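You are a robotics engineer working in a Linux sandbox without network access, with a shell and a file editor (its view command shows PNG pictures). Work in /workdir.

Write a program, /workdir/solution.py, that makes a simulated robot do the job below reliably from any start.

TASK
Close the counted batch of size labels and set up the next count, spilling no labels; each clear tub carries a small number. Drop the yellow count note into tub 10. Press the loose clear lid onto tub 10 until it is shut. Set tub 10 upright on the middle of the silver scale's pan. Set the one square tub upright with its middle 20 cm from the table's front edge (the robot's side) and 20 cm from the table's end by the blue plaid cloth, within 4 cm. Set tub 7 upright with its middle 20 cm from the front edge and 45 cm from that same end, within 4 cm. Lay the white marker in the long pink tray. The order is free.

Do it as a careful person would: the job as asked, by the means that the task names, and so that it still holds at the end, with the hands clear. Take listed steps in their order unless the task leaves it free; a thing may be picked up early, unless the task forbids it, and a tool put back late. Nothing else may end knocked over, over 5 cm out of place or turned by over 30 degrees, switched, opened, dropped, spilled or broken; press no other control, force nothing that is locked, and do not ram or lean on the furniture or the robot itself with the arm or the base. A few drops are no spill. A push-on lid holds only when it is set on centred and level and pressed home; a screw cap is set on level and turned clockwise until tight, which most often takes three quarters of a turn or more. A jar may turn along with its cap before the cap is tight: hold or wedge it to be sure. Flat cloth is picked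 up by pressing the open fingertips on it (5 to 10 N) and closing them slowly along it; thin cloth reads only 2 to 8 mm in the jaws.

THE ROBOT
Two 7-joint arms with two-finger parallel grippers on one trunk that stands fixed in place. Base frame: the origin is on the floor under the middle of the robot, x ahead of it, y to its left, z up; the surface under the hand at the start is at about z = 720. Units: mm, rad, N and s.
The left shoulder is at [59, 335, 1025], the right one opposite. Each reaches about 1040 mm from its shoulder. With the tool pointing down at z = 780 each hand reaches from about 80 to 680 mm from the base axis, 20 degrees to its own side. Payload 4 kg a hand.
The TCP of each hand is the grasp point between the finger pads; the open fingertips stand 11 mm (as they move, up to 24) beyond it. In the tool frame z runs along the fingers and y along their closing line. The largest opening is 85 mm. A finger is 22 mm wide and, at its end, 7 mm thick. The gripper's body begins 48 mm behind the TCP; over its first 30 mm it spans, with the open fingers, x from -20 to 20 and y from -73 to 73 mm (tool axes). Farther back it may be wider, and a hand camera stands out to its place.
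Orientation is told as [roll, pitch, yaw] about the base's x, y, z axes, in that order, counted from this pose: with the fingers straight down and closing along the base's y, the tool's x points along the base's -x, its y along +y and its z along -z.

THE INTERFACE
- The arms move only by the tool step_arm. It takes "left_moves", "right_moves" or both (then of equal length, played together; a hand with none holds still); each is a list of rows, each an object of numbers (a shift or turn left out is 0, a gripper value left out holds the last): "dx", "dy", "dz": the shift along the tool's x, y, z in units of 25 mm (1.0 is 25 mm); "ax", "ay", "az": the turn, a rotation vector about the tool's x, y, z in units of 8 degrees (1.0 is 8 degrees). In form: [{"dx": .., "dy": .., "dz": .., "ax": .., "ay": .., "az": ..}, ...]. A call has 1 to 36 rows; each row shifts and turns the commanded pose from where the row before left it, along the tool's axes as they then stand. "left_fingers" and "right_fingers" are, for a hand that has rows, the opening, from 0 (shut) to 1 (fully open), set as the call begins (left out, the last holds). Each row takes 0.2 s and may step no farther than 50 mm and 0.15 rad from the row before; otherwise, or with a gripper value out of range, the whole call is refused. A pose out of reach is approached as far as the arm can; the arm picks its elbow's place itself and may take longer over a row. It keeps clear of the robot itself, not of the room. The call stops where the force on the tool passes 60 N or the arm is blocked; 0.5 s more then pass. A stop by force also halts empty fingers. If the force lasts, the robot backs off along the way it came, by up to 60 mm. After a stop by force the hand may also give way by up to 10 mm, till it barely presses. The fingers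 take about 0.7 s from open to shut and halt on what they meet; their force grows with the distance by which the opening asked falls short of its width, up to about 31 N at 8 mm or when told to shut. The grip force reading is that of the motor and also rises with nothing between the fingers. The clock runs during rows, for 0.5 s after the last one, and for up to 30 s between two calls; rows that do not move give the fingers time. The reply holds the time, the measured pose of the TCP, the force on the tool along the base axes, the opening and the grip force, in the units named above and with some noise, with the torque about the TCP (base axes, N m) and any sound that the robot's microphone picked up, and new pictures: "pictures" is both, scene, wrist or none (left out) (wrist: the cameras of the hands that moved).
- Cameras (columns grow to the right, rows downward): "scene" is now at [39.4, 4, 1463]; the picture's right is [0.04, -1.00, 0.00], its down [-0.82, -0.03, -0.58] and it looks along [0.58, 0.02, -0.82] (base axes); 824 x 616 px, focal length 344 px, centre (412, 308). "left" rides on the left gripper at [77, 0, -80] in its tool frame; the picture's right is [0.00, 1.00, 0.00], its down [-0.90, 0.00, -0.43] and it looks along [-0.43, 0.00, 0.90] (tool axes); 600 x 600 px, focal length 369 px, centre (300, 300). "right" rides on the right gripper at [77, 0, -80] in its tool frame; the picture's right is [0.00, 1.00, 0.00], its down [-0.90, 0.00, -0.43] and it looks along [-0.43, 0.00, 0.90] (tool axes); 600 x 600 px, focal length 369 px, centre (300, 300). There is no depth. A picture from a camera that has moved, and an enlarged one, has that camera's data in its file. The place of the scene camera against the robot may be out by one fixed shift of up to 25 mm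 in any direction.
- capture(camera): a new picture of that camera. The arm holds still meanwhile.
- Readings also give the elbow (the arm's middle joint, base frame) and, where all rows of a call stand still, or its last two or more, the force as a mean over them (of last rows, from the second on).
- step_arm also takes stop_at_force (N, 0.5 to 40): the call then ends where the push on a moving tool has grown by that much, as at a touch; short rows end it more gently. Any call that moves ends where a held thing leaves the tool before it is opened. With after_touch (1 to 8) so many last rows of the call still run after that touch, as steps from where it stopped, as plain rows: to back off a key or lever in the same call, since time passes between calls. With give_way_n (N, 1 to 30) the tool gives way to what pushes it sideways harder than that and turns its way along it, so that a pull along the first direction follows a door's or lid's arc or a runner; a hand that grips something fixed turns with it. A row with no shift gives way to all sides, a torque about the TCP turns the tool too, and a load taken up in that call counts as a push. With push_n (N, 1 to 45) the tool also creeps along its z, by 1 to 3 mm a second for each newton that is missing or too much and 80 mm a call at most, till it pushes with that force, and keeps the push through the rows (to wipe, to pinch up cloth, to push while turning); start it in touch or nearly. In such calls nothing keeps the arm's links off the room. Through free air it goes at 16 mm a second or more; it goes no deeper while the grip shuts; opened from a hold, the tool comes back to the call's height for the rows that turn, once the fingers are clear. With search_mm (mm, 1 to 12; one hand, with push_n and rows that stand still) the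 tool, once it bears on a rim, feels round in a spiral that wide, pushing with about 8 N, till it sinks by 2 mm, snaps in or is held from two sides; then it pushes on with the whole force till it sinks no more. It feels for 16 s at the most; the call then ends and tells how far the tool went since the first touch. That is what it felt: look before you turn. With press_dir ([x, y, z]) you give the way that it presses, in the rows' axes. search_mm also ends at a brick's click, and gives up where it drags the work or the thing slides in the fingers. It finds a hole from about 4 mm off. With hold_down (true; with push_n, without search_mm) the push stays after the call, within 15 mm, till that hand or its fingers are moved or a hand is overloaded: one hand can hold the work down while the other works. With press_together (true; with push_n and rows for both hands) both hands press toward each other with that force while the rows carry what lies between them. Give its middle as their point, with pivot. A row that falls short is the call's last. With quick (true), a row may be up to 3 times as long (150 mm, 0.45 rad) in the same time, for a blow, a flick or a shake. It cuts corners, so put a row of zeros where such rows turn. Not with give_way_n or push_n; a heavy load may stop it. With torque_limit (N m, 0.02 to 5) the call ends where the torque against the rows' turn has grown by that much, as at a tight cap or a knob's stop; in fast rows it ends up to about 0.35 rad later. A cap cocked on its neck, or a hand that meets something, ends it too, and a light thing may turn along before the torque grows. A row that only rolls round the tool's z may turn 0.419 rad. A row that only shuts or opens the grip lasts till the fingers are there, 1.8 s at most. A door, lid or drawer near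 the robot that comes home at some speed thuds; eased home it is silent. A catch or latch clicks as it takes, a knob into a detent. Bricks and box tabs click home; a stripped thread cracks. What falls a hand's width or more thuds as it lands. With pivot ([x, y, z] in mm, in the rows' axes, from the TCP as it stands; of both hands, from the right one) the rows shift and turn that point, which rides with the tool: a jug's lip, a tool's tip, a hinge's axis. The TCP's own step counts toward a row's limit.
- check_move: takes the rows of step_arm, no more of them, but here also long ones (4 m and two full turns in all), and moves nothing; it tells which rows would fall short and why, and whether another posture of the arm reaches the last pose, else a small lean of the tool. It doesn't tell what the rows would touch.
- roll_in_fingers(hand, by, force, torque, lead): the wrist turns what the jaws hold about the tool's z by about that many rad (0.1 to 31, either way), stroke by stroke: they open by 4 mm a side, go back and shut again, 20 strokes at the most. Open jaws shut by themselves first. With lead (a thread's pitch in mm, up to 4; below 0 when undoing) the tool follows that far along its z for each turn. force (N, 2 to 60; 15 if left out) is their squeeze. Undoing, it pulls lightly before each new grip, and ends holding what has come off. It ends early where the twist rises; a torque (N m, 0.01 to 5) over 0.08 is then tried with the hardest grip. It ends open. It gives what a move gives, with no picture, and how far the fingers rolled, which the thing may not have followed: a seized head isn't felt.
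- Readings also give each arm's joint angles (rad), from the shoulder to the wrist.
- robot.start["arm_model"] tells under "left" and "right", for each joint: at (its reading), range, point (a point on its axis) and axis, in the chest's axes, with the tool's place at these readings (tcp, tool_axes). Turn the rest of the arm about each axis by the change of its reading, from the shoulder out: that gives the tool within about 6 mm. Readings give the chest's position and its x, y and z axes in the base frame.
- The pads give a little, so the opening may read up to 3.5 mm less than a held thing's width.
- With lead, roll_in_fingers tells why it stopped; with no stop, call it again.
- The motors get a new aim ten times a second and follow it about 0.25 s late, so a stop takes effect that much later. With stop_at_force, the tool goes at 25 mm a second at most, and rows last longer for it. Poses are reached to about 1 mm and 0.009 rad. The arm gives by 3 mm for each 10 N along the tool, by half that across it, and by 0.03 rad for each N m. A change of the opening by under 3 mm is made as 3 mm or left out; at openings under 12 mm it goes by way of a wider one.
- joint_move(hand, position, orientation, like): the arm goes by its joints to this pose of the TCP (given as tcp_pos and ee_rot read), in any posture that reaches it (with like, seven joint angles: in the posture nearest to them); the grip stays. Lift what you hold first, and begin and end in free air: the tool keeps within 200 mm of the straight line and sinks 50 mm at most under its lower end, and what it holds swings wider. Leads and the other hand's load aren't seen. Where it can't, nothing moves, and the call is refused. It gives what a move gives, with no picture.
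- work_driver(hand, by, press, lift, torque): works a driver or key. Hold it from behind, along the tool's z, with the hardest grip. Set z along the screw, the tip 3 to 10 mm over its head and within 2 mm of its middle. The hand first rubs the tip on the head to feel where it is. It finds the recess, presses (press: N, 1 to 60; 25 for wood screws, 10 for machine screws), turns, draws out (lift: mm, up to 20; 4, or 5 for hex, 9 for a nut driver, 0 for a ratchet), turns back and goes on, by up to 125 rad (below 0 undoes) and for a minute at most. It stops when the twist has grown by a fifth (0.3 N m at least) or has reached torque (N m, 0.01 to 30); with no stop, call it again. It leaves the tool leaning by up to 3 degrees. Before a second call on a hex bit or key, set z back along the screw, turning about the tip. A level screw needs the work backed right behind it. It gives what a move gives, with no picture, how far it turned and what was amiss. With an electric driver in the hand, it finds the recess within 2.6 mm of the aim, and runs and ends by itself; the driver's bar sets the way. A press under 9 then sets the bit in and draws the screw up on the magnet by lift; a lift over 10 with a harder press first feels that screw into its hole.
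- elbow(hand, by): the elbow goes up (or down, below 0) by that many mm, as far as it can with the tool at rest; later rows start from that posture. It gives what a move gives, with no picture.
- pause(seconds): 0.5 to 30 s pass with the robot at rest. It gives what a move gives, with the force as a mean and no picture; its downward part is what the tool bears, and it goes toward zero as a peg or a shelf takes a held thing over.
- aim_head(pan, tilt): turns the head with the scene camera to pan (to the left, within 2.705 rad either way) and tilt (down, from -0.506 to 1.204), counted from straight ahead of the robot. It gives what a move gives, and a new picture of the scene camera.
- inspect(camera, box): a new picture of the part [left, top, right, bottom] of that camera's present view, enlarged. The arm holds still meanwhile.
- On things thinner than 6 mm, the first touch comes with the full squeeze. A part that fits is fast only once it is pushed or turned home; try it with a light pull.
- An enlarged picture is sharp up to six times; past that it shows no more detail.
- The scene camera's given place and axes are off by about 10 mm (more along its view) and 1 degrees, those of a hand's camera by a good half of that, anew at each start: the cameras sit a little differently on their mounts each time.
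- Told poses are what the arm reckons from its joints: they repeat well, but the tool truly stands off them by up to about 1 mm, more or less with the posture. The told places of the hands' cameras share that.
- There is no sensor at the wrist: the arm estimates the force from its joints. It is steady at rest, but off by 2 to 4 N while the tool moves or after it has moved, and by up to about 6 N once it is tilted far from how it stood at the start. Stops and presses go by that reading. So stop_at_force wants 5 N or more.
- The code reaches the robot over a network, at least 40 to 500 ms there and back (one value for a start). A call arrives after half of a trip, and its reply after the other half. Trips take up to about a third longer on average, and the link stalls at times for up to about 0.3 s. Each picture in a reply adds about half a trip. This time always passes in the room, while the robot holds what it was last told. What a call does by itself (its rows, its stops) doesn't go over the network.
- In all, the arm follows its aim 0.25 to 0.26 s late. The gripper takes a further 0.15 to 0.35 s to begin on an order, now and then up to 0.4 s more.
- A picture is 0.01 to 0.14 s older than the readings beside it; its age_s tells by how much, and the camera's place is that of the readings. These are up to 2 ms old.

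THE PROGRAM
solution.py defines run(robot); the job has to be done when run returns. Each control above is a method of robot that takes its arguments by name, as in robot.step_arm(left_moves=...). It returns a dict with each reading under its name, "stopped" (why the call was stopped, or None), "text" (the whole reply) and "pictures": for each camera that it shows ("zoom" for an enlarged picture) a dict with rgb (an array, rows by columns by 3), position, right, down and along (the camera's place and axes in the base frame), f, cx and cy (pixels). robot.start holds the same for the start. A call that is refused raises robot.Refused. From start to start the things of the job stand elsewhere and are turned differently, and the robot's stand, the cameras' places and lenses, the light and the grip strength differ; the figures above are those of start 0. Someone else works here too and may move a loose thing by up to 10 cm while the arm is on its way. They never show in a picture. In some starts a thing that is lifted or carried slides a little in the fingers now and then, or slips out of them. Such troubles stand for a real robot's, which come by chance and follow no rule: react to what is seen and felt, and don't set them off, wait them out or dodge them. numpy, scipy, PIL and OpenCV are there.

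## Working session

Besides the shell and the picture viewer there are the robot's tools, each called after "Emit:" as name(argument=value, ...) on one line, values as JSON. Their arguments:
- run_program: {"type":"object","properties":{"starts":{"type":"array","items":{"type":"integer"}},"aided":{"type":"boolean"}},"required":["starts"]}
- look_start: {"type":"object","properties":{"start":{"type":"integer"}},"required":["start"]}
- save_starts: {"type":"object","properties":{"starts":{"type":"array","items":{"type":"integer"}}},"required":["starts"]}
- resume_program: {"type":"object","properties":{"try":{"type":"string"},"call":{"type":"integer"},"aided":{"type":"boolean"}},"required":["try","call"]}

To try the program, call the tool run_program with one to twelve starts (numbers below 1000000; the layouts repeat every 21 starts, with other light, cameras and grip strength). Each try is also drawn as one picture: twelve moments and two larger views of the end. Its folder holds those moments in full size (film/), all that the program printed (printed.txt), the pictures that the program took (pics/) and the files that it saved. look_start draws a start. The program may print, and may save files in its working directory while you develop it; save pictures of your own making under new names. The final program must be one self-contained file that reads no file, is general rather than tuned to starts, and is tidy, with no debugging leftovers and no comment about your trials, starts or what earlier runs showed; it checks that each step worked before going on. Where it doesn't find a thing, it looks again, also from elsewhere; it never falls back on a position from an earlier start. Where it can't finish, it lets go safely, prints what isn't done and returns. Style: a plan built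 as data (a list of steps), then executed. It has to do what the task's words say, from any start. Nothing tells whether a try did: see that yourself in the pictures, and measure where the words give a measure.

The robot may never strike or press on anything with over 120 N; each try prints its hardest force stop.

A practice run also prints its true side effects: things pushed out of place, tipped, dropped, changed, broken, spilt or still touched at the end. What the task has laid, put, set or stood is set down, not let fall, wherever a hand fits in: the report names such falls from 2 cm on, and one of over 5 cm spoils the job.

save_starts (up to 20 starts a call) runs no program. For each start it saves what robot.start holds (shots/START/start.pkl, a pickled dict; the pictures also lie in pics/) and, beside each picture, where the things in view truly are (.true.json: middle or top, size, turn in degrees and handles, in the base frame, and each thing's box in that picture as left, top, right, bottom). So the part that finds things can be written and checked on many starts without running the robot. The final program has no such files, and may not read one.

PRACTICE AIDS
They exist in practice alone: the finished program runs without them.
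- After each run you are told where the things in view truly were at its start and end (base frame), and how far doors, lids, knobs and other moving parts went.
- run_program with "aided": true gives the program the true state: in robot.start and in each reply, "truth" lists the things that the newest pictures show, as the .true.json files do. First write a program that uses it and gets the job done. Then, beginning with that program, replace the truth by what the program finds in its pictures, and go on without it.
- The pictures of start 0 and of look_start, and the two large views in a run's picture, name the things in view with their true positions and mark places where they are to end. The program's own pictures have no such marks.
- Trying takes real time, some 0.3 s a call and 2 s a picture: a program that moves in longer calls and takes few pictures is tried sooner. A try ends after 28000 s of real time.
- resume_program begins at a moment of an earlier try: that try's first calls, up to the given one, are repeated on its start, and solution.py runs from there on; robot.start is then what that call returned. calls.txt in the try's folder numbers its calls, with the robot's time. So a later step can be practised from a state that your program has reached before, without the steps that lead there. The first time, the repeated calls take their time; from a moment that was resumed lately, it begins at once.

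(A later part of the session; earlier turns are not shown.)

View /workdir/my/a.png

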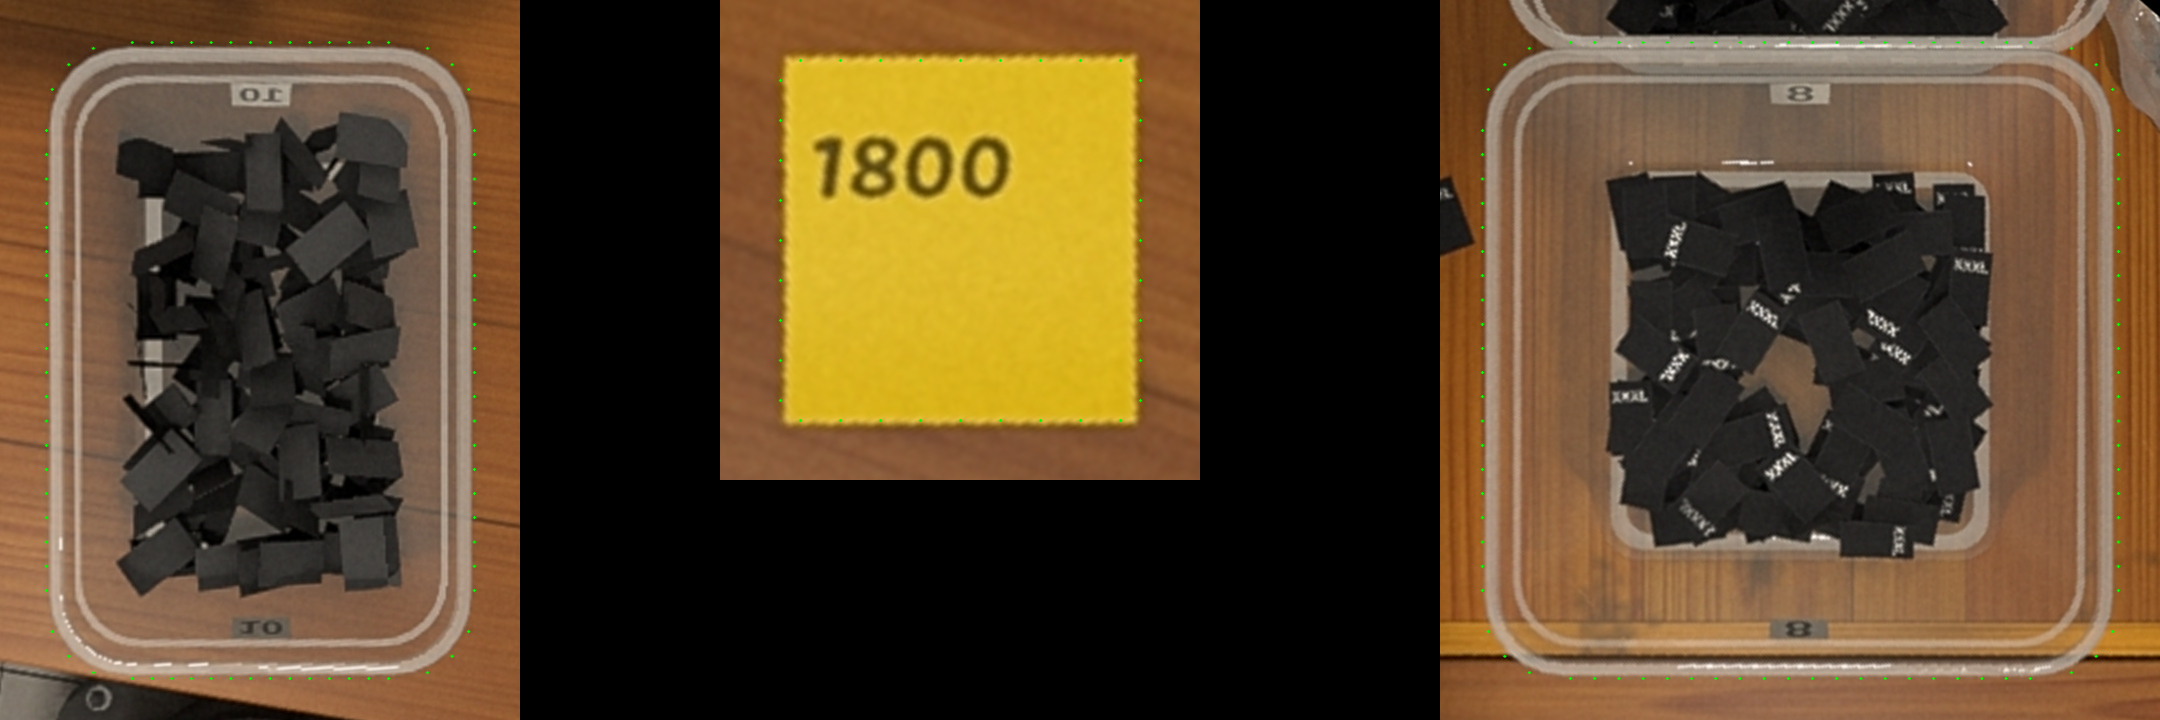

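View /workdir/my/b.png

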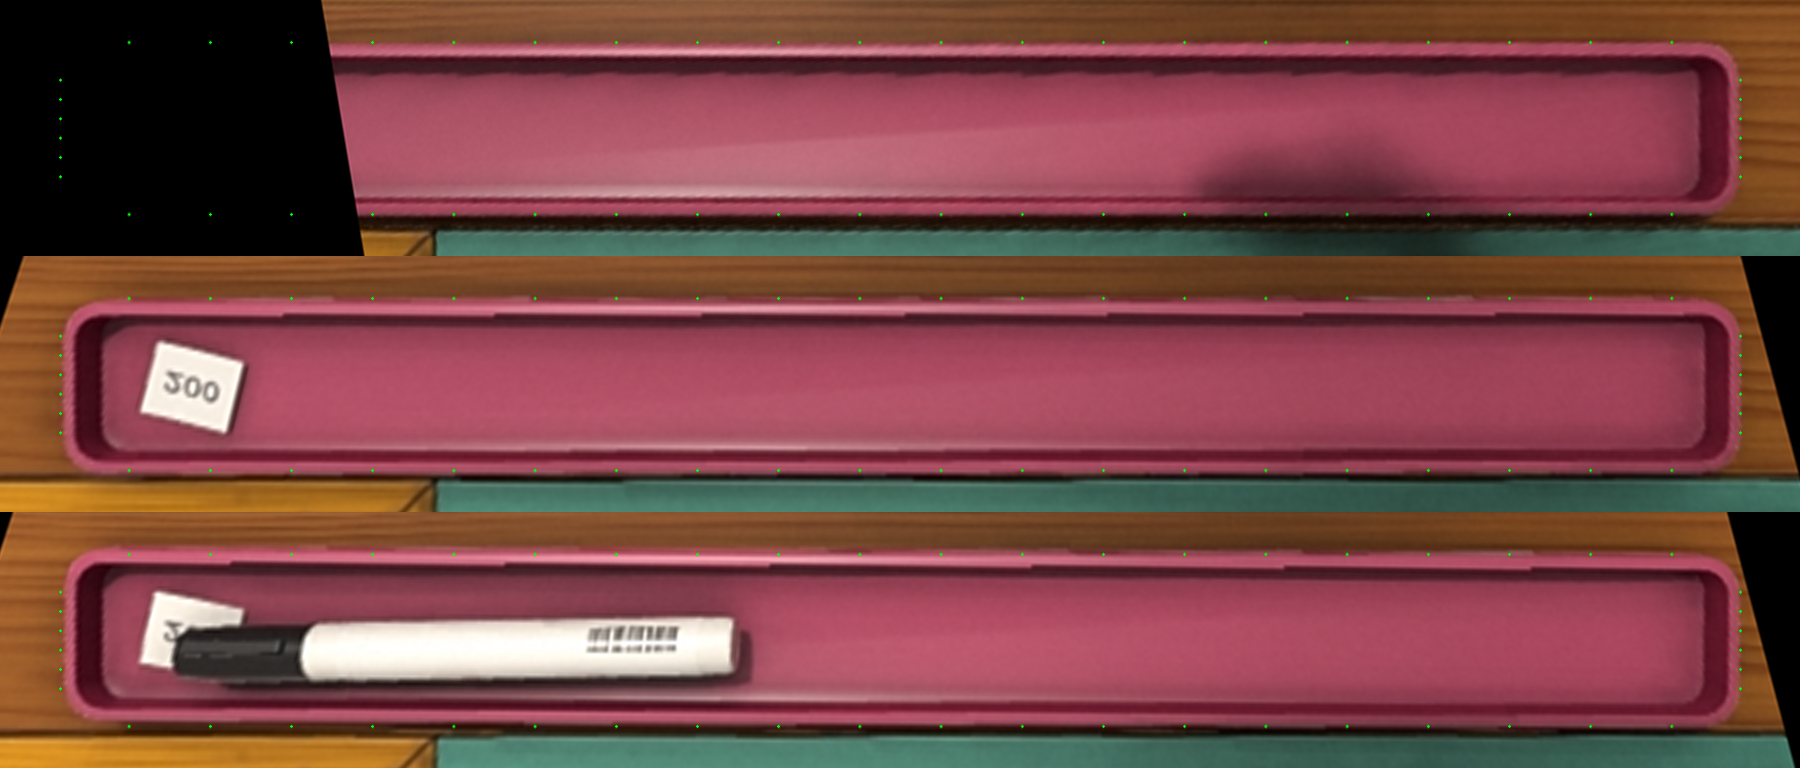

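```bash
cd /workdir && ls dev && wc -l dev/p*.py && cat dev/p1_motion.py dev/p2_vision.py
```

```text
base.py
build.sh
c1.py
c2.py
c3.py
c4.py
debug.py
dims.py
e1.py
e2.py
e3.py
e4.py
e5.py
e6.py
e7.py
k1.py
kin.py
lib.py
mk.sh
mont.py
mounts.pkl
p1_motion.py
p2_vision.py
p3_hand.py
p4_world.py
p5_job.py
t1.py
v1.py
  188 dev/p1_motion.py
  370 dev/p2_vision.py
  179 dev/p3_hand.py
  179 dev/p4_world.py
  406 dev/p5_job.py
 1322 total
import math
from dataclasses import dataclass, replace
from functools import cache
from itertools import combinations, product

import cv2
import numpy as np
from scipy.optimize import least_squares
from scipy.spatial.transform import Rotation

X, Y, Z = np.eye(3)
TABLE_Z = 720.0
TRAVEL_Z = 900.0            # the TCP crosses the table at this height or above
TIP = 24.3                  # nearly shut fingertips stand this far beyond the TCP
OPEN = 85.0
FINGERS_DOWN = np.diag([-1.0, 1.0, -1.0])


class Trouble(Exception):
    """A step did not go as meant; the text says what was seen or felt."""


# ---------------------------------------------------------------- geometry

def turn(axis, degrees):
    return cv2.Rodrigues(np.asarray(axis, float) * math.radians(degrees))[0]


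def rotvec(matrix):
    return Rotation.from_matrix(matrix).as_rotvec()


def heading(degrees):
    return turn(Z, degrees) @ X


def bearing(vector):
    return math.degrees(math.atan2(vector[1], vector[0]))


def wrap(degrees, period=360.0):
    return (degrees + period / 2) % period - period / 2


def norm(vector):
    return float(np.linalg.norm(vector))


def at_height(point, z):
    return np.array([point[0], point[1], z], float)


def down(yaw):
    """Tool axes with the fingers straight down and the camera looking along yaw."""
    return turn(Z, yaw) @ FINGERS_DOWN


@dataclass
class Pose:
    p: np.ndarray
    R: np.ndarray

    def __matmul__(self, other):
        return Pose(self.p + self.R @ other.p, self.R @ other.R)

    def inverse(self):
        return Pose(-self.R.T @ self.p, self.R.T)

    def apply(self, points):
        return np.asarray(points, float) @ self.R.T + self.p

    def shifted(self, by):
        return Pose(self.p + by, self.R)

    def backed(self, mm):
        return self.shifted(-mm * self.R[:, 2])

    def toward(self, other, part):
        swing = Rotation.from_rotvec(part * rotvec(self.R.T @ other.R)).as_matrix()
        return Pose(self.p + part * (other.p - self.p), self.R @ swing)

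    def gap(self, other):
        """Distance in mm and angle in degrees to another pose."""
        return norm(other.p - self.p), math.degrees(norm(rotvec(self.R.T @ other.R)))

    @property
    def yaw(self):
        return bearing(self.R[:, 0])

    @property
    def facing(self):
        """For a tool: the way that its camera looks."""
        return bearing(-self.R[:, 0])

    @property
    def tilt(self):
        return math.degrees(math.acos(min(1.0, abs(self.R[2, 2]))))


def level(point, yaw):
    return Pose(np.asarray(point, float), turn(Z, yaw))


def tips_at(point, axes):
    """The tool pose that has its fingertips at this point."""
    return Pose(np.asarray(point, float) - TIP * axes[:, 2], axes)


# ---------------------------------------------------------------- the arms

class Kinematics:
    """The arm as robot.start describes it, to choose postures and grips within reach."""

    EASY = np.array([0.0, 0.8, -0.7, 1.6, 0.6, 1.0, 0.0])

    def __init__(self, start, side):
        model = start["arm_model"][side]
        chest = Pose(np.array(start["chest position"]), np.array(start["chest axes"]).T)
        self.zero = np.array(model["at"])
        self.low, self.high = np.array(model["range"]).T
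        self.points = chest.apply(model["point"])
        self.axes = np.array(model["axis"]) @ chest.R.T
        self.axes /= np.linalg.norm(self.axes, axis=1, keepdims=True)
        self.tool = chest @ Pose(np.array(model["tcp"]), np.array(model["tool_axes"]).T)

    def forward(self, joints):
        frame, points, axes = Pose(np.zeros(3), np.eye(3)), [], []
        for point, axis, angle in zip(self.points, self.axes, joints - self.zero):
            points.append(frame.apply(point))
            axes.append(frame.R @ axis)
            spin = cv2.Rodrigues(axis * angle)[0]
            frame = frame @ Pose(point - spin @ point, spin)
        return frame @ self.tool, np.array(points), np.array(axes)

    def solve(self, goal, joints, rounds, ease=0.0):
        """Joint angles for the pose, or None; ease draws the elbow toward an easy posture."""
        joints = np.array(joints, float)
        for k in range(rounds):
            tool, points, axes = self.forward(joints)
            error = np.r_[(goal.p - tool.p) / 300, rotvec(goal.R @ tool.R.T)]
            easing = ease if k < rounds - 5 else 0.0
            if norm(error) < 3e-3 and not easing:
                return joints
            jacobian = np.vstack([np.cross(axes, tool.p - points).T / 300, axes.T])
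            inverse = jacobian.T @ np.linalg.inv(jacobian @ jacobian.T + 3e-4 * np.eye(6))
            pull = easing * (self.EASY - joints) * [0, 0.5, 1, 0, 0.2, 0, 0]
            step = inverse @ error + (np.eye(7) - inverse @ jacobian) @ pull
            joints += step * min(1.0, 0.4 / max(abs(step).max(), 1e-9))
        return None

    def posture(self, goal):
        """The elbow-up posture for a pose, or None."""
        seed = self.EASY.copy()
        tool, _, axes = self.forward(seed)
        seed[6] = math.radians(wrap(goal.yaw - tool.yaw)) * np.sign(axes[6, 2])
        joints = self.solve(goal, seed, 24, ease=0.7)
        if joints is not None:
            joints[6] = wrap(joints[6], 2 * math.pi)
        return joints

    def margin(self, route):
        """The least room (rad) that any joint keeps along the route; -1 if out of reach."""
        joints = self.posture(route[0])
        least = 1.0
        for a, b in zip(route, route[1:] or route):
            mm, degrees = a.gap(b)
            count = math.ceil(max(mm / 60, degrees / 20, 1))
            for k in range(count + 1):
                if joints is not None:
                    joints = self.solve(a.toward(b, k / count), joints, 10)
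                if joints is None:
                    return -1.0
                room = np.minimum(joints - self.low, self.high - joints)
                least = min(least, room.min(), joints[3] - 0.35)
        return least


class Link:
    """The robot's controls, with the newest readings kept."""

    def __init__(self, robot):
        self.robot = robot
        self.readings = dict(robot.start)

    def __call__(self, control, **arguments):
        reply = getattr(self.robot, control)(**arguments)
        self.readings.update(reply)
        return reply


# ---------------------------------------------------------------- pictures

def pale(r, g, b):
    return np.log(np.minimum(np.minimum(r, g), b) + 15)


def bright(r, g, b):
    return np.log((r + g + b) / 3 + 10)


def yellow(r, g, b):
    return 2.0 * (np.minimum(r, g) - b) / (np.maximum(r, g) + 15)


def pink(r, g, b):
    return 2.0 * (r + b - 2 * g) / (r + g + b + 30)


def green(r, g, b):
    return (g - r) / (g + r + 20)


def grey(r, g, b):
    return (np.minimum(np.minimum(r, g), b) + 3) / (np.maximum(np.maximum(r, g), b) + 3)


def wooden(r, g, b):
    return (r - b) / (r + 25)


def gripper_parts(opening):
    """Corner points, in the tool frame, of convex parts that enclose the fingers."""
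    half = opening / 2
    tip = math.sqrt(57.5 ** 2 - (half - 5.5) ** 2) - 33
    finger = [(11, half, tip), (11, half + 8, tip), (11, half, tip - 38), (11, half + 17, tip - 38)]
    links = [(18, half, tip - 38), (18, half + 28, tip - 38), (20, 0, -55), (20, 70, -55)]
    return [np.array([(sx * x, sy * y, z) for x, y, z in part for sx in (-1, 1)])
            for part in (finger, links) for sy in (-1, 1)]


class View:
    """A picture with its camera's place, corrected by the mount, and the fingers left out."""

    def __init__(self, picture, mount=None, tool=None, opening=OPEN):
        self.rgb = picture["rgb"].astype(np.float32)
        self.focal = picture["f"]
        self.centre = np.array([picture["cx"], picture["cy"]]) - 0.5
        axes = np.array([picture["right"], picture["down"], picture["along"]], float).T
        self.camera = Pose(np.array(picture["position"], float), axes)
        if mount is not None:
            self.camera = self.camera @ mount
        self.hidden = np.zeros(self.rgb.shape[:2], np.uint8)
        for part in gripper_parts(opening) if tool is not None else ():
            hull = cv2.convexHull(self.pixels(tool.apply(part)).astype(np.int32))
            cv2.fillConvexPoly(self.hidden, hull, 1)
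        self.hidden = cv2.dilate(self.hidden, np.ones((9, 9), np.uint8))
        self.cues = {}

    def pixels(self, points):
        local = self.camera.inverse().apply(points)
        return self.centre + self.focal * local[..., :2] / np.maximum(local[..., 2:], 1.0)

    def rays(self, pixels):
        """Unit directions in the camera's frame."""
        rays = np.c_[(pixels - self.centre) / self.focal, np.ones(len(pixels))]
        return rays / np.linalg.norm(rays, axis=1, keepdims=True)

    def sample(self, cue, points):
        """The cue at a table of points; NaN where they are not in sight."""
        if cue not in self.cues:
            self.cues[cue] = np.where(self.hidden, np.nan, cue(*cv2.split(self.rgb)))
        pixels = np.clip(self.pixels(points), -9, 9999).astype(np.float32)
        return cv2.remap(self.cues[cue].astype(np.float32), pixels, None, cv2.INTER_LINEAR,
                         borderValue=float("nan"))

    def grain(self, points):
        """Millimetres to a pixel at these points."""
        return np.linalg.norm(points - self.camera.p, axis=-1) / self.focal


def grid(xs, ys, z=0.0):
    return np.stack(np.broadcast_arrays(xs[:, None], ys[None, :], z), axis=-1)


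def patch(views, cue, pose, xs, ys):
    """The median of a cue over a patch of a thing; NaN if it is not in sight."""
    points = pose.apply(grid(np.linspace(*xs, 9), np.linspace(*ys, 7)))
    values = np.concatenate([view.sample(cue, points).ravel() for view in views])
    values = values[np.isfinite(values)]
    return float(np.median(values)) if len(values) > 10 else math.nan


def landmarks(view, middle):
    """Rays to small marks on the table, and their descriptions as seen from above."""
    span = np.arange(-330, 330, 0.8)
    points = grid(middle[0] + span, middle[1] + span, TABLE_Z)
    plan = view.sample(bright, points)
    known = cv2.erode(np.isfinite(plan).astype(np.uint8), np.ones((15, 15), np.uint8))
    plan = np.nan_to_num(plan, nan=4.5)
    plan = np.clip(128 + 300 * (plan - cv2.GaussianBlur(plan, (0, 0), 10)), 0, 255)
    sift = cv2.SIFT_create(3000, 3, 0.01, 12, 1.6, True)
    marks, descriptions = sift.detectAndCompute(plan.astype(np.uint8), known)
    places = points[0, 0] + 0.8 * np.array([(mark.pt[1], mark.pt[0], 0) for mark in marks])
    return view.rays(view.pixels(places)), descriptions


def crossing(camera_a, rays_a, camera_b, rays_b):
    """For pairs of rays: how far they pass each other, how high, and the sine of their angle."""
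    a, b = rays_a @ camera_a.R.T, rays_b @ camera_b.R.T
    across, base = np.cross(a, b), camera_b.p - camera_a.p
    sine = np.linalg.norm(across, axis=1) + 1e-9
    along = np.sum(np.cross(base, b) * across, axis=1) / sine ** 2
    return across @ base / sine, camera_a.p[2] + along * a[:, 2] - TABLE_Z, sine


def find_mount(views, middle):
    """How a hand camera sits against its told place, from marks that several views share."""
    pairs = []
    for (a, (rays_a, marks_a)), (b, (rays_b, marks_b)) in combinations(
            [(view.camera, landmarks(view, middle)) for view in views], 2):
        matches = np.array([(best.queryIdx, best.trainIdx) for best, second
                            in cv2.BFMatcher().knnMatch(marks_a, marks_b, k=2)
                            if best.distance < 0.8 * second.distance], int).reshape(-1, 2)
        rays_a, rays_b = rays_a[matches[:, 0]], rays_b[matches[:, 1]]
        miss, height, sine = crossing(a, rays_a, b, rays_b)
        likely = (abs(miss) < 35) & (abs(height - 20) * sine < 45) & (sine > 0.08)
        pairs.append((a, rays_a[likely], b, rays_b[likely]))

    def mount(x):
        return Pose(x[:3], cv2.Rodrigues(np.radians(x[3:]))[0])

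    def errors(x):
        met = [crossing(a @ mount(x), rays_a, b @ mount(x), rays_b)
               for a, rays_a, b, rays_b in pairs]
        return np.concatenate([miss for miss, _, _ in met] + [h * s for _, h, s in met])

    x, limit = np.zeros(6), np.array([30, 30, 35, 3, 3, 3.0])
    for scale in (6, 2, 0.7):
        x = least_squares(errors, x, loss="cauchy", f_scale=scale, bounds=(-limit, limit),
                          x_scale=limit).x
    if np.sum(np.all(abs(errors(x).reshape(2, -1)) < 1.2, axis=0)) < 40:
        raise Trouble("the hand camera's pictures do not agree with each other")
    return mount(x)


# ---------------------------------------------------------------- finding outlines

@dataclass(frozen=True)
class Shape:
    """A thing as its outline from above: a rounded rectangle, long along its own x."""
    name: str
    length: float
    width: float
    corner: float
    height: float           # of the outline over what the thing stands on
    cue: object             # what is higher inside the outline than outside
    band: float = 0.0       # the width of the rim, if only that shows
    number: str = ""
    beyond: tuple = (0.0, 0.0)      # how far the body stands past the outline's ends, and over it

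    def outline(self):
        """Points along the outline and their outward normals."""
        points, normals = [], []
        for side in range(4):
            out, along = heading(90 * side), heading(90 * side + 90)
            size = np.array([self.length, self.width])[[side % 2, 1 - side % 2]]
            deep, wide = size / 2 - self.corner
            count = max(2, min(20, round(wide / 2.5)))
            for part in (np.arange(count) + 0.5) / count * 2 - 1:
                points.append((deep + self.corner) * out + part * wide * along)
                normals.append(out)
            for angle in (22.5, 45, 67.5) if self.corner > 10 else ():
                normals.append(heading(90 * side + angle))
                points.append(deep * out + wide * along + self.corner * normals[-1])
        return np.array(points), np.array(normals)

    def distance(self, pose, points):
        """How far points lie outside the thing's body."""
        local = pose.inverse().apply(points)
        core = np.array([self.length / 2 + self.beyond[0], self.width / 2]) - self.corner
        beside = np.linalg.norm(np.maximum(abs(local[..., :2]) - core, 0), axis=-1) - self.corner
        return np.maximum(beside, local[..., 2] - self.beyond[1])

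    def underside(self):
        body = replace(self, length=self.length + 2 * self.beyond[0])
        return body.outline()[0] - self.height * Z


def contrast(shape, sample):
    """How strongly the outline shows, from 0 to 1; sample(mm) gives the cue that far outside it."""
    inside = sample(-(shape.band / 2 or 3.5))
    step = inside - sample(3.0)
    if shape.band:
        step = np.minimum(step, inside - sample(-shape.band - 2.0) + 0.1)
    return np.tanh(np.maximum(step, -0.05) / 0.4)


def search(shape, views, middle, reach, yaws=(-90, 90), count=4):
    """The likeliest level places of the outline within reach (x, y) of the middle."""
    cell, bins = 2.0, 24
    points, normals = shape.outline()
    radius = np.linalg.norm(points, axis=1).max()
    border = int(radius / cell) + 2
    inner = (np.broadcast_to(reach, 2) / cell).astype(int)
    places = grid(*(middle[k] + cell * np.arange(-inner[k] - border, inner[k] + border + 1)
                    for k in range(2)), middle[2])
    shows = np.zeros((bins,) + places.shape[:2], np.float32)
    weights = np.zeros_like(shows)
    for view in views:
        plan = view.sample(shape.cue, places)
        weight = (view.grain(places) ** -3).astype(np.float32)
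        for k in range(bins):
            out = heading(k * 360 / bins) / cell
            value = contrast(shape, lambda mm: cv2.warpAffine(
                plan, np.array([[1, 0, -mm * out[1]], [0, 1, -mm * out[0]]]), plan.shape[::-1]))
            shows[k] += weight * np.nan_to_num(value)
            weights[k] += weight * np.isfinite(value)
    shows = np.where(weights > 0, shows / (weights + 1e-9), np.float32(0.15))
    best = np.full(2 * inner + 1, -1.0, np.float32)
    best_yaw = np.zeros_like(best)
    for yaw in np.arange(*yaws, min(8.0, math.degrees(4.0 / radius))):
        total = np.zeros_like(best)
        corners = np.rint(points @ turn(Z, yaw).T / cell).astype(int) + border
        for (i, j, _), normal in zip(corners, normals):
            k = round((bearing(normal) + yaw) * bins / 360) % bins
            total += shows[k, i:i + best.shape[0], j:j + best.shape[1]]
        best_yaw[total > best] = yaw
        best = np.maximum(best, total)
    found = []
    for _ in range(count):
        i, j = np.unravel_index(best.argmax(), best.shape)
        if best[i, j] > 0:
            found.append(level(places[i + border, j + border], best_yaw[i, j]))
        best[max(i - 12, 0):i + 13, max(j - 12, 0):j + 13] = 0
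    return found


FLAT, RAISED, LOOSE = [0, 1, 5], [0, 1, 2, 5], [0, 1, 2, 3, 4, 5]     # what a fit may change


def edge_offsets(shape, view, pose, slack):
    """For each point of the outline: how far outside it the edge shows, and how clearly."""
    points, normals = shape.outline()
    span = max(1, round(view.grain(pose.p) / 0.2))
    offsets = 0.2 * np.arange(-round(slack / 0.2) - 2 * span, round(slack / 0.2) + 2 * span + 1)
    across = points[:, None] + offsets[:, None] * normals[:, None]
    profile = np.mean([view.sample(shape.cue, pose.apply(across + mm * np.cross(Z, normals)[:, None]))
                       for mm in (-1.5, 0, 1.5)], axis=0)
    profile = cv2.blur(np.nan_to_num(profile), (span | 1, 1)) + 0 * profile.sum(axis=1, keepdims=True)
    steps = (profile[:, :-2 * span] - profile[:, 2 * span:])[:, span:-span]
    offsets = offsets[2 * span:-2 * span]
    picks = np.nan_to_num(steps * (1 - 0.3 * (offsets / slack) ** 2)).argmax(axis=1)
    return offsets[picks], steps[np.arange(len(picks)), picks]


def fit(shape, views, pose, free=FLAT, slacks=(4.0, 2.5, 1.6, 1.6)):
    """The pose drawn onto the edges in the pictures."""
    points, normals = shape.outline()
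    for slack in slacks:
        rows, offsets, weights = [], [], []
        for view in views:
            offset, step = edge_offsets(shape, view, pose, slack)
            ray = points - pose.inverse().apply(view.camera.p)
            sense = normals - np.outer(np.sum(normals * ray, axis=1) / ray[:, 2], Z)
            rows.append(np.c_[sense, np.cross(points, sense) / 100][:, free])
            offsets.append(offset)
            weights.append(np.clip(np.nan_to_num(step) / 0.25, 0, 1) / view.grain(pose.p) ** 2)
        rows, offsets, weights = (np.concatenate(part) for part in (rows, offsets, weights))
        change, trust = np.zeros(6), weights
        for _ in range(8):
            normal = (rows.T * trust) @ rows + 0.05 * np.eye(len(free))
            change[free] = np.linalg.solve(normal, (rows.T * trust) @ offsets)
            trust = weights / (1 + ((rows @ change[free] - offsets) / (0.3 * slack)) ** 2) ** 2
        pose = pose @ Pose(change[:3], cv2.Rodrigues(change[3:] / 100)[0])
    return pose


def support(shape, views, pose):
    """The share of the outline in sight that has its edge in place, and the share in sight."""
    hits, weights = [], []
    for view in views:
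        offset, step = edge_offsets(shape, view, pose, 3.0)
        grain = view.grain(pose.p)
        hits.append((abs(offset) < 0.7 + grain) & (np.nan_to_num(step) > 0.07))
        weights.append(np.isfinite(step) / grain ** 3)
    hits, weights = np.array(hits), np.array(weights)
    seen = weights.sum(axis=0) > 0
    if not seen.any():
        return 0.0, 0.0
    shares = (hits * weights).sum(axis=0)[seen] / weights.sum(axis=0)[seen]
    return float(shares.mean()), float(seen.mean())


NOTE = Shape("the note", 45, 45, 0, 1, yellow)
LID = Shape("the lid", 161, 109, 19, 6, pale, band=10)
TUB_10 = Shape("tub 10", 159, 107, 19, 58, pale, band=4.5, number="10")
TUB_7 = Shape("tub 7", 158, 105, 19, 44, pale, band=4.5, number="7")
SQUARE_TUB = Shape("the square tub", 159, 159, 19, 72, pale, band=4.5)
SHUT_TUB = replace(LID, name="tub 10 with its lid", height=60)
SCALE = Shape("the scale", 220, 170, 15, 18, grey)
TRAY = Shape("the tray", 420, 43, 7, 11, pink)
MARKER = Shape("the marker", 104, 14, 0, 7, pale, beyond=(26, 7))
LID_ON_TUB = 61.0           # the top of the loose lid over the table
HALF_TURN = level((0, 0, 0), 180)


class TableCorner(Shape):
    """The front edge and one end of the table; x runs back along the end, width along the front."""

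    def outline(self):
        front = [(0, part * self.width, 0) for part in np.linspace(0.04, 1, 40)]
        end = [(part * self.length, 0, 0) for part in np.linspace(0.04, 1, 40)]
        return np.array(front + end), np.array([-X] * 40 + [-np.sign(self.width) * Y] * 40)


def cloth_side(views):
    """+1 if the blue cloth lies to the robot's left, -1 if to its right."""
    votes = 0
    for view in views:
        r, g, b = cv2.split(cv2.blur(view.rgb, (9, 9)))
        rows, columns = np.nonzero((b > 1.3 * r + 3) & (b > g) & (view.hidden == 0))
        rays = view.rays(np.c_[columns, rows]) @ view.camera.R.T
        votes += np.sign(view.camera.p[1] + 400 * rays[:, 1]).sum()
    return 1 if votes >= 0 else -1


def oriented(shape, views, pose):
    """The pose with its x toward the telling end of the thing; None if the marks are not there."""
    ends = [pose, pose @ HALF_TURN]
    if shape is SCALE:
        display = [patch(views, green, end, (72, 92), (-25, 25)) for end in ends]
        return ends[int(display[1] > display[0])] if np.isfinite(display).all() else None
    if shape is MARKER:
        barrel = patch(views, pale, pose, (-25, 25), (-3, 3))
        caps = np.nan_to_num([barrel - patch(views, bright, end, (57, 70), (-3, 3)) for end in ends])
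        return ends[caps.argmax()] if caps.max() > 0.9 else None
    if shape is NOTE:
        return pose if patch(views, yellow, pose, (-15, 15), (-15, 15)) > 0.8 else None
    return pose


def sticker(shape, end):
    """The sticker's frame on the tub's end wall: x to the right and y down, seen from outside."""
    wall = turn(Y, 12) @ np.array([Y, -Z, -X]).T
    return end @ Pose(np.array([shape.length / 2 - 8, 0, -20]), wall)


def read_number(view, frame):
    """The number from 1 to 10 that shows on a sticker, or None."""
    cell = 0.4
    points = grid(np.arange(-18, 18, cell), np.arange(-16, 16, cell)).transpose(1, 0, 2)
    picture = view.sample(bright, frame.apply(points))
    picture = cv2.GaussianBlur(np.exp(np.nan_to_num(picture)), (0, 0), 0.7)
    scores = {}
    for number in map(str, range(1, 11)):
        ink = np.zeros((120, 200), np.uint8)
        cv2.putText(ink, number, (20, 100), cv2.FONT_HERSHEY_SIMPLEX, 3.5, 255, 15)
        left, top, width, height = cv2.boundingRect(ink)
        ink = ink[top:top + height, left:left + width]
        scores[number] = -1.0
        for tall, narrow in product((7, 8, 9, 10, 11), (0.6, 0.75, 0.9)):
            size = round(tall * narrow * width / height / cell), round(tall / cell)
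            paper = 255 - np.pad(cv2.resize(ink, size, interpolation=cv2.INTER_AREA), 4)
            paper = cv2.GaussianBlur(paper.astype(np.float32), (0, 0), 1.0)
            match = cv2.matchTemplate(picture, paper, cv2.TM_CCOEFF_NORMED)
            scores[number] = max(scores[number], float(match.max()))
    best = max(scores, key=scores.get)
    return best if scores[best] > 0.65 else None
```

```bash
cd /workdir && cat dev/p3_hand.py dev/p4_world.py
```

```text
# ---------------------------------------------------------------- a hand

CAMERA = np.array([77.0, 0.0, -80.0])
SIGHT = turn(Y, -15) @ Z    # a line of sight of the hand camera that passes clear of the fingers


@cache
def hand_points(opening):
    """Points that fill out the fingers, the gripper's body and the camera, in the tool frame."""
    body = np.array(list(product((-38, 38), (-55, 55), (-80, -150))))
    camera = CAMERA + np.array(list(product((-25, 25), (-48, 48), (-30, 16))))
    parts = gripper_parts(opening) + [body, camera]
    return np.unique(np.round([a + part * (b - a) for corners in parts
                               for a, b in combinations(corners, 2) for part in (0, 0.5, 1)]), axis=0)


def spaced(route, mm, degrees):
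    """The poses of a route, filled in to no more than this far apart."""
    poses = [route[0]]
    for a, b in zip(route, route[1:]):
        count = max(1, math.ceil(max(np.divide(a.gap(b), (mm, degrees)))))
        poses += [a.toward(b, (k + 1) / count) for k in range(count)]
    return poses


class Hand:
    def __init__(self, link, side):
        self.link, self.side = link, side
        self.sign = 1 if side == "left" else -1
        self.arm = Kinematics(link.robot.start, side)
        self.shoulder = np.array([59.0, 335.0 * self.sign, 1025.0])
        self.rest = Pose(np.array([400.0, 520.0 * self.sign, 1040.0]), down(90 * self.sign))
        self.mount = None
        self.taken_at = None        # where the hand closed on what it holds

    @property
    def pose(self):
        readings = self.link.readings
        axes = Rotation.from_euler("xyz", readings[f"{self.side}_ee_rot"]).as_matrix()
        return Pose(np.array(readings[f"{self.side}_tcp_pos"], float), axes @ FINGERS_DOWN)

    @property
    def opening(self):
        return min(max(self.link.readings[f"{self.side}_grip_width"], 0.0), OPEN)

    def step(self, rows, opening=None, **options):
        options[f"{self.side}_moves"] = rows
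        if opening is not None:
            options[f"{self.side}_fingers"] = opening / OPEN
        reply = self.link("step_arm", **options)
        if "left the tool" in (reply["stopped"] or ""):
            self.taken_at = None
            raise Trouble(f"what the {self.side} hand held has left its fingers")
        return reply

    def follow(self, route, stride, **options):
        """Moves in straight lines, stride mm to a row; tells why it stopped, or None."""
        poses = spaced([self.pose, *route], stride, min(7.0, max(2.0, stride / 4)))
        steps = [a.inverse() @ b for a, b in zip(poses, poses[1:])]
        rows = [dict(zip(("dx", "dy", "dz", "ax", "ay", "az"),
                         np.r_[step.p / 25, np.degrees(rotvec(step.R)) / 8].tolist()))
                for step in steps]
        for first in range(0, len(rows), 36):
            stopped = self.step(rows[first:first + 36], **options)["stopped"]
            if stopped:
                return stopped
        return None

    def move(self, *route, stride=35, **options):
        stopped = self.follow(route, stride, **options)
        if stopped:
            raise Trouble(f"the {self.side} hand met something: {stopped}")
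        if self.pose.gap(route[-1])[0] > 8:
            raise Trouble(f"the {self.side} hand did not get where it was sent")

    def settle(self, goal):
        for _ in range(3):
            if max(np.divide(self.pose.gap(goal), (0.6, 0.4))) > 1:
                self.move(goal, stride=10)

    def lower(self, goal, early):
        """Goes slowly down to the goal, or to a touch that comes at most this early; tells which."""
        for _ in range(2):
            touched = self.follow([goal], 2.5, stop_at_force=5) is not None
            if self.pose.p[2] < goal.p[2] + early:
                return touched
        raise Trouble(f"the {self.side} hand met something on its way down")

    def feel(self, expected):
        """Brings the fingertips onto the surface that they should meet at about this pose."""
        self.move(expected.shifted(6 * Z), stride=10, stop_at_force=8)
        if not self.lower(expected.shifted(-6 * Z), early=10):
            raise Trouble(f"the {self.side} hand felt nothing under its fingers")

    def grip(self, opening):
        self.step([{}], opening)
        self.step([{}])
        return self.opening

    def rise(self):
        """Draws the hand back along its fingers, and up to the height for travel."""
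        here = self.pose
        if here.p[2] < TRAVEL_Z - 5:
            out = here.backed(min(60.0, TRAVEL_Z - here.p[2]))
            routes = [[out, Pose(at_height(out.p, TRAVEL_Z) - inward * heading(bearing(
                out.p - self.shoulder)), out.R)] for inward in (0, 40, 80)]
            self.follow(max(routes, key=lambda route: min(self.arm.margin(route), 0.1)), 35)

    def travel(self, goal, opening=OPEN):
        """Takes the hand over everything to a pose in free air; what it holds, it keeps."""
        mm, degrees = self.pose.gap(goal)
        low = min(self.pose.p[2], goal.p[2]) < TABLE_Z + 125
        if mm > (30 if low else 150) or degrees > 25 or self.arm.margin([self.pose, goal]) < 0.1:
            self.rise()
            self.swing(Pose(at_height(goal.p, max(goal.p[2], TRAVEL_Z)), goal.R))
        if self.taken_at is None and abs(self.opening - opening) > 3:
            self.step([{}], opening)
        if max(np.divide(self.pose.gap(goal), (3, 2))) > 1:
            self.move(goal)

    def swing(self, goal):
        posture = self.arm.posture(goal)
        angles = Rotation.from_matrix(goal.R @ FINGERS_DOWN).as_euler("xyz")
        like = {} if posture is None else {"like": posture.tolist()}
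        reply = self.link("joint_move", hand=self.side, position=goal.p.tolist(),
                          orientation=angles.tolist(), **like)
        if reply["stopped"]:
            raise Trouble(f"the {self.side} arm was stopped: {reply['stopped']}")

    def reaches(self, route, margin=0.15):
        """Whether the arm can come down to the route's first pose and follow it."""
        first = route[0]
        above = Pose(at_height(first.p, max(first.p[2], TRAVEL_Z)), first.R)
        return self.arm.margin([above, *route]) > margin

    def vantage(self, point, distance, yaw=None, ray=-Z):
        """A pose within reach in which the camera sees the point, as nearly as may be along the ray."""
        yaw = self.pose.facing if yaw is None else yaw
        outward = heading(bearing(point - self.shoulder))
        options = []
        for slant, roll in product((0, 12, 24, 36), range(0, 360, 20)):
            sight = turn(np.cross(outward, Z), slant) @ ray
            upright = down(roll)
            axes = Rotation.align_vectors([sight], [upright @ SIGHT])[0].as_matrix() @ upright
            pose = Pose(point - distance * sight - axes @ CAMERA, axes)
            cost = slant / 8 + pose.tilt / 12 + abs(wrap(pose.facing - yaw)) / 80
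            options.append((cost, pose))
        for _, pose in sorted(options, key=lambda option: option[0]):
            if pose.p[2] > TABLE_Z + 125 and self.reaches([pose], 0.25):
                return pose
        raise Trouble(f"the {self.side} hand cannot get a view of that place")

    def capture(self):
        picture = self.link("capture", camera=self.side)["pictures"][self.side]
        return picture, self.pose, self.opening

    def look(self):
        picture, tool, opening = self.capture()
        return View(picture, self.mount, tool, opening)

    def magnify(self, point, half=45):
        """An enlarged view of the place around a point."""
        readings = View(self.link.readings["pictures"][self.side], self.mount)
        column, row = np.clip(readings.pixels(point), half, 600 - half).astype(int).tolist()
        box = [column - half, row - half, column + half, row + half]
        return View(self.link("inspect", camera=self.side, box=box)["pictures"]["zoom"], self.mount)

    def let_go(self):
        """Sets down whatever is held, if it can where it was taken, and gets clear."""
        if self.taken_at is not None:
            origin, self.taken_at = self.taken_at, None
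            over = Pose(at_height(origin.p, max(self.pose.p[2], origin.p[2] + 15)), origin.R)
            self.follow([over], 15, stop_at_force=8)
            self.follow([Pose(at_height(self.pose.p, origin.p[2]), self.pose.R)], 3, stop_at_force=5)
        if self.pose.p[2] < TRAVEL_Z - 5 and self.opening < 20:
            self.grip(self.opening + 12)
        self.rise()


# ---------------------------------------------------------------- keeping track of the things

THINGS = (NOTE, LID, TUB_10, TUB_7, SQUARE_TUB, SCALE, TRAY, MARKER)
WORK_MIDDLE, WORK_REACH = np.array([620.0, 0.0, TABLE_Z]), (360, 600)
# Looks at the table for each hand: ahead, to its own side, the camera's distance, the hand's yaw.
SURVEY = ((430, 330, 400, 100), (520, 170, 270, 40), (480, 40, 380, 100),
          (740, 90, 360, 180), (720, 340, 380, 170))
CLOSE = 230.0
SURE = 0.72


def match(shape, views, guess, loose=True):
    """The outline fitted near the guess, and how well the pictures bear it out."""
    pose = fit(shape, views, guess)
    share, seen = support(shape, views, pose)
    if share < 0.85 and shape.band and loose:
        tilted = fit(shape, views, pose, LOOSE, (5.0, 4.0, 3.0, 2.0, 1.6, 1.6))
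        tilted_share, tilted_seen = support(shape, views, tilted)
        if tilted_share > max(share + 0.12, 0.8) and abs(tilted.p[2] - guess.p[2]) < 15:
            pose, share, seen = tilted, tilted_share, tilted_seen
    pose = oriented(shape, views, pose)
    return pose, share if pose is not None and seen > 0.4 else 0.0


class World:
    """Both hands, and where the things were last seen."""

    def __init__(self, robot):
        self.link = Link(robot)
        self.hands = [Hand(self.link, "left"), Hand(self.link, "right")]
        self.where = {}
        self.numbered = {}          # where each tub stood when its number was read
        self.corner = None          # the table's corner by the cloth, and its pose
        self.table = None
        self.side = 1
        self.working = None
        self.last_view = None

    def use(self, hand):
        """Makes room for this hand; None parks both."""
        if self.working not in (None, hand):
            self.working.travel(self.working.rest)
        self.working = hand
        return hand

    def hand_for(self, point):
        """The hand at work if the point is not far over on the other side, else the nearer one."""
        if self.working is not None and point[1] * self.working.sign > -80:
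            return self.working
        return self.hands[int(point[1] < 0)]

    def survey(self):
        """Views of the whole work place; the first ones also calibrate the hand cameras."""
        views = []
        for hand in self.hands:
            self.use(hand)
            shots = []
            for ahead, aside, distance, yaw in SURVEY:
                point = np.array([ahead, aside * hand.sign, TABLE_Z])
                hand.travel(hand.vantage(point, distance, yaw * hand.sign))
                shots.append(hand.capture())
            if hand.mount is None:
                middle = WORK_MIDDLE + 150 * hand.sign * Y
                hand.mount = find_mount([View(picture) for picture, _, _ in shots], middle)
            views += [View(picture, hand.mount, tool, opening) for picture, tool, opening in shots]
        return views

    def take_stock(self):
        for hand in self.hands:
            hand.rise()
            hand.swing(hand.rest)
        views = self.survey()
        self.side = cloth_side(views)
        self.corner = TableCorner("the table", 280, -450 * self.side, 0, 0, wooden)
        guesses = search(self.corner, views, np.array([330, 480 * self.side, TABLE_Z]), 200, (-20, 20))
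        self.table, share = match(self.corner, views, guesses[0]) if guesses else (None, 0.0)
        if share < 0.4:
            raise Trouble("the table's corner is not to be seen")
        for shape in THINGS:
            for lead in self.candidates(shape, views)[:1]:
                self.where[shape] = lead
        return True

    def candidates(self, shape, views):
        guesses = search(shape, views, WORK_MIDDLE + shape.height * Z, WORK_REACH)
        matches = [match(shape, views, guess, loose=False) for guess in guesses]
        return [pose for pose, share in matches if share > 0.3]

    def leads(self, shape):
        if shape in self.where:
            yield self.where[shape]
        yield from self.candidates(shape, self.survey())

    def look_at(self, point, hand=None, swing=0):
        hand = self.use(hand or self.hand_for(point))
        hand.travel(hand.vantage(point, CLOSE + swing / 3, hand.pose.facing + swing))
        self.last_view = hand.look()
        return self.last_view

    def heights(self, shape):
        """The heights at which the outline may be: on the table, or where the thing may stand."""
        others = {LID: [LID_ON_TUB], SHUT_TUB: [SCALE.height + SHUT_TUB.height], MARKER: [11]}
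        return [TABLE_Z + height for height in [shape.height] + others.get(shape, [])]

    def examine(self, shape, lead, hand, swing):
        """The thing's pose from a close look near the lead, or None."""
        for _ in range(3):
            views = [self.look_at(lead.p, hand, swing)]
            pose, share = match(shape, views, lead, loose=False)
            if share < 0.88:
                guesses = [guess for z in self.heights(shape)
                           for guess in search(shape, views, at_height(lead.p, z), 125, count=2)]
                pose, share = max([(pose, share)] + [match(shape, views, guess) for guess in guesses],
                                  key=lambda found: found[1])
            if share < 0.5 or norm(pose.p - lead.p) < 30:
                return pose if share > SURE else None
            lead = pose
        return None

    def locate(self, shape, hand=None):
        """Where the thing is now; if need be it is sought from other sides and all over the table."""
        for lead in self.leads(shape):
            for swing in (0, 120):
                pose = self.examine(shape, lead, hand, swing)
                if pose is not None and self.bears_number(shape, pose):
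                    self.where[shape] = pose
                    return pose
        raise Trouble(f"{shape.name} is not to be seen")

    def bears_number(self, shape, pose):
        """False if the tub shows another number than the one sought."""
        known = self.numbered.get(shape)
        if not shape.number or (known is not None and norm(known - pose.p) < 40):
            return True
        hand = self.working
        frames = [sticker(shape, end) for end in (pose, pose @ HALF_TURN)]
        numbers = []
        for frame in sorted(frames, key=lambda frame: norm(frame.p - hand.shoulder)):
            ray = (heading(bearing(frame.R[:, 2])) - 1.1 * Z) / math.hypot(1, 1.1)
            try:
                hand.travel(hand.vantage(frame.p, 290, ray=ray))
            except Trouble:
                continue
            hand.look()
            numbers.append(read_number(hand.magnify(frame.p), frame))
            if numbers[-1] == shape.number:
                break
        if any(numbers) and shape.number not in numbers:
            return False
        self.numbered[shape] = pose.p
        return True

    def confirm(self, shape, hand):
        """A last look from where the hand is; the thing has to be where it was."""
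        known = self.where[shape]
        pose, share = match(shape, [hand.look()], known, loose=False)
        if share < 0.6 or max(np.divide(known.gap(pose), (4, 4))) > 1:
            raise Trouble(f"{shape.name} is no longer where it was")
        return pose

    def room(self, points, apart_from=()):
        """How far these points stay from the known things."""
        return min(float(shape.distance(pose, points).min())
                   for shape, pose in self.where.items() if shape not in (NOTE, *apart_from))

    def under(self, shape, pose):
        """The other things that this one touches in that pose."""
        underside = pose.apply(shape.underside())
        return [other for other, place in self.where.items()
                if other not in (shape, NOTE) and other.distance(place, underside).min() < 2]

    def hand_room(self, route, opening, apart_from=()):
        points = hand_points(opening)
        return self.room(np.array([pose.apply(points) for pose in spaced(route, 25, 10)]), apart_from)

    def on_table(self, from_front, from_end):
        return self.table.apply([from_front, -from_end * self.side, 0])
```

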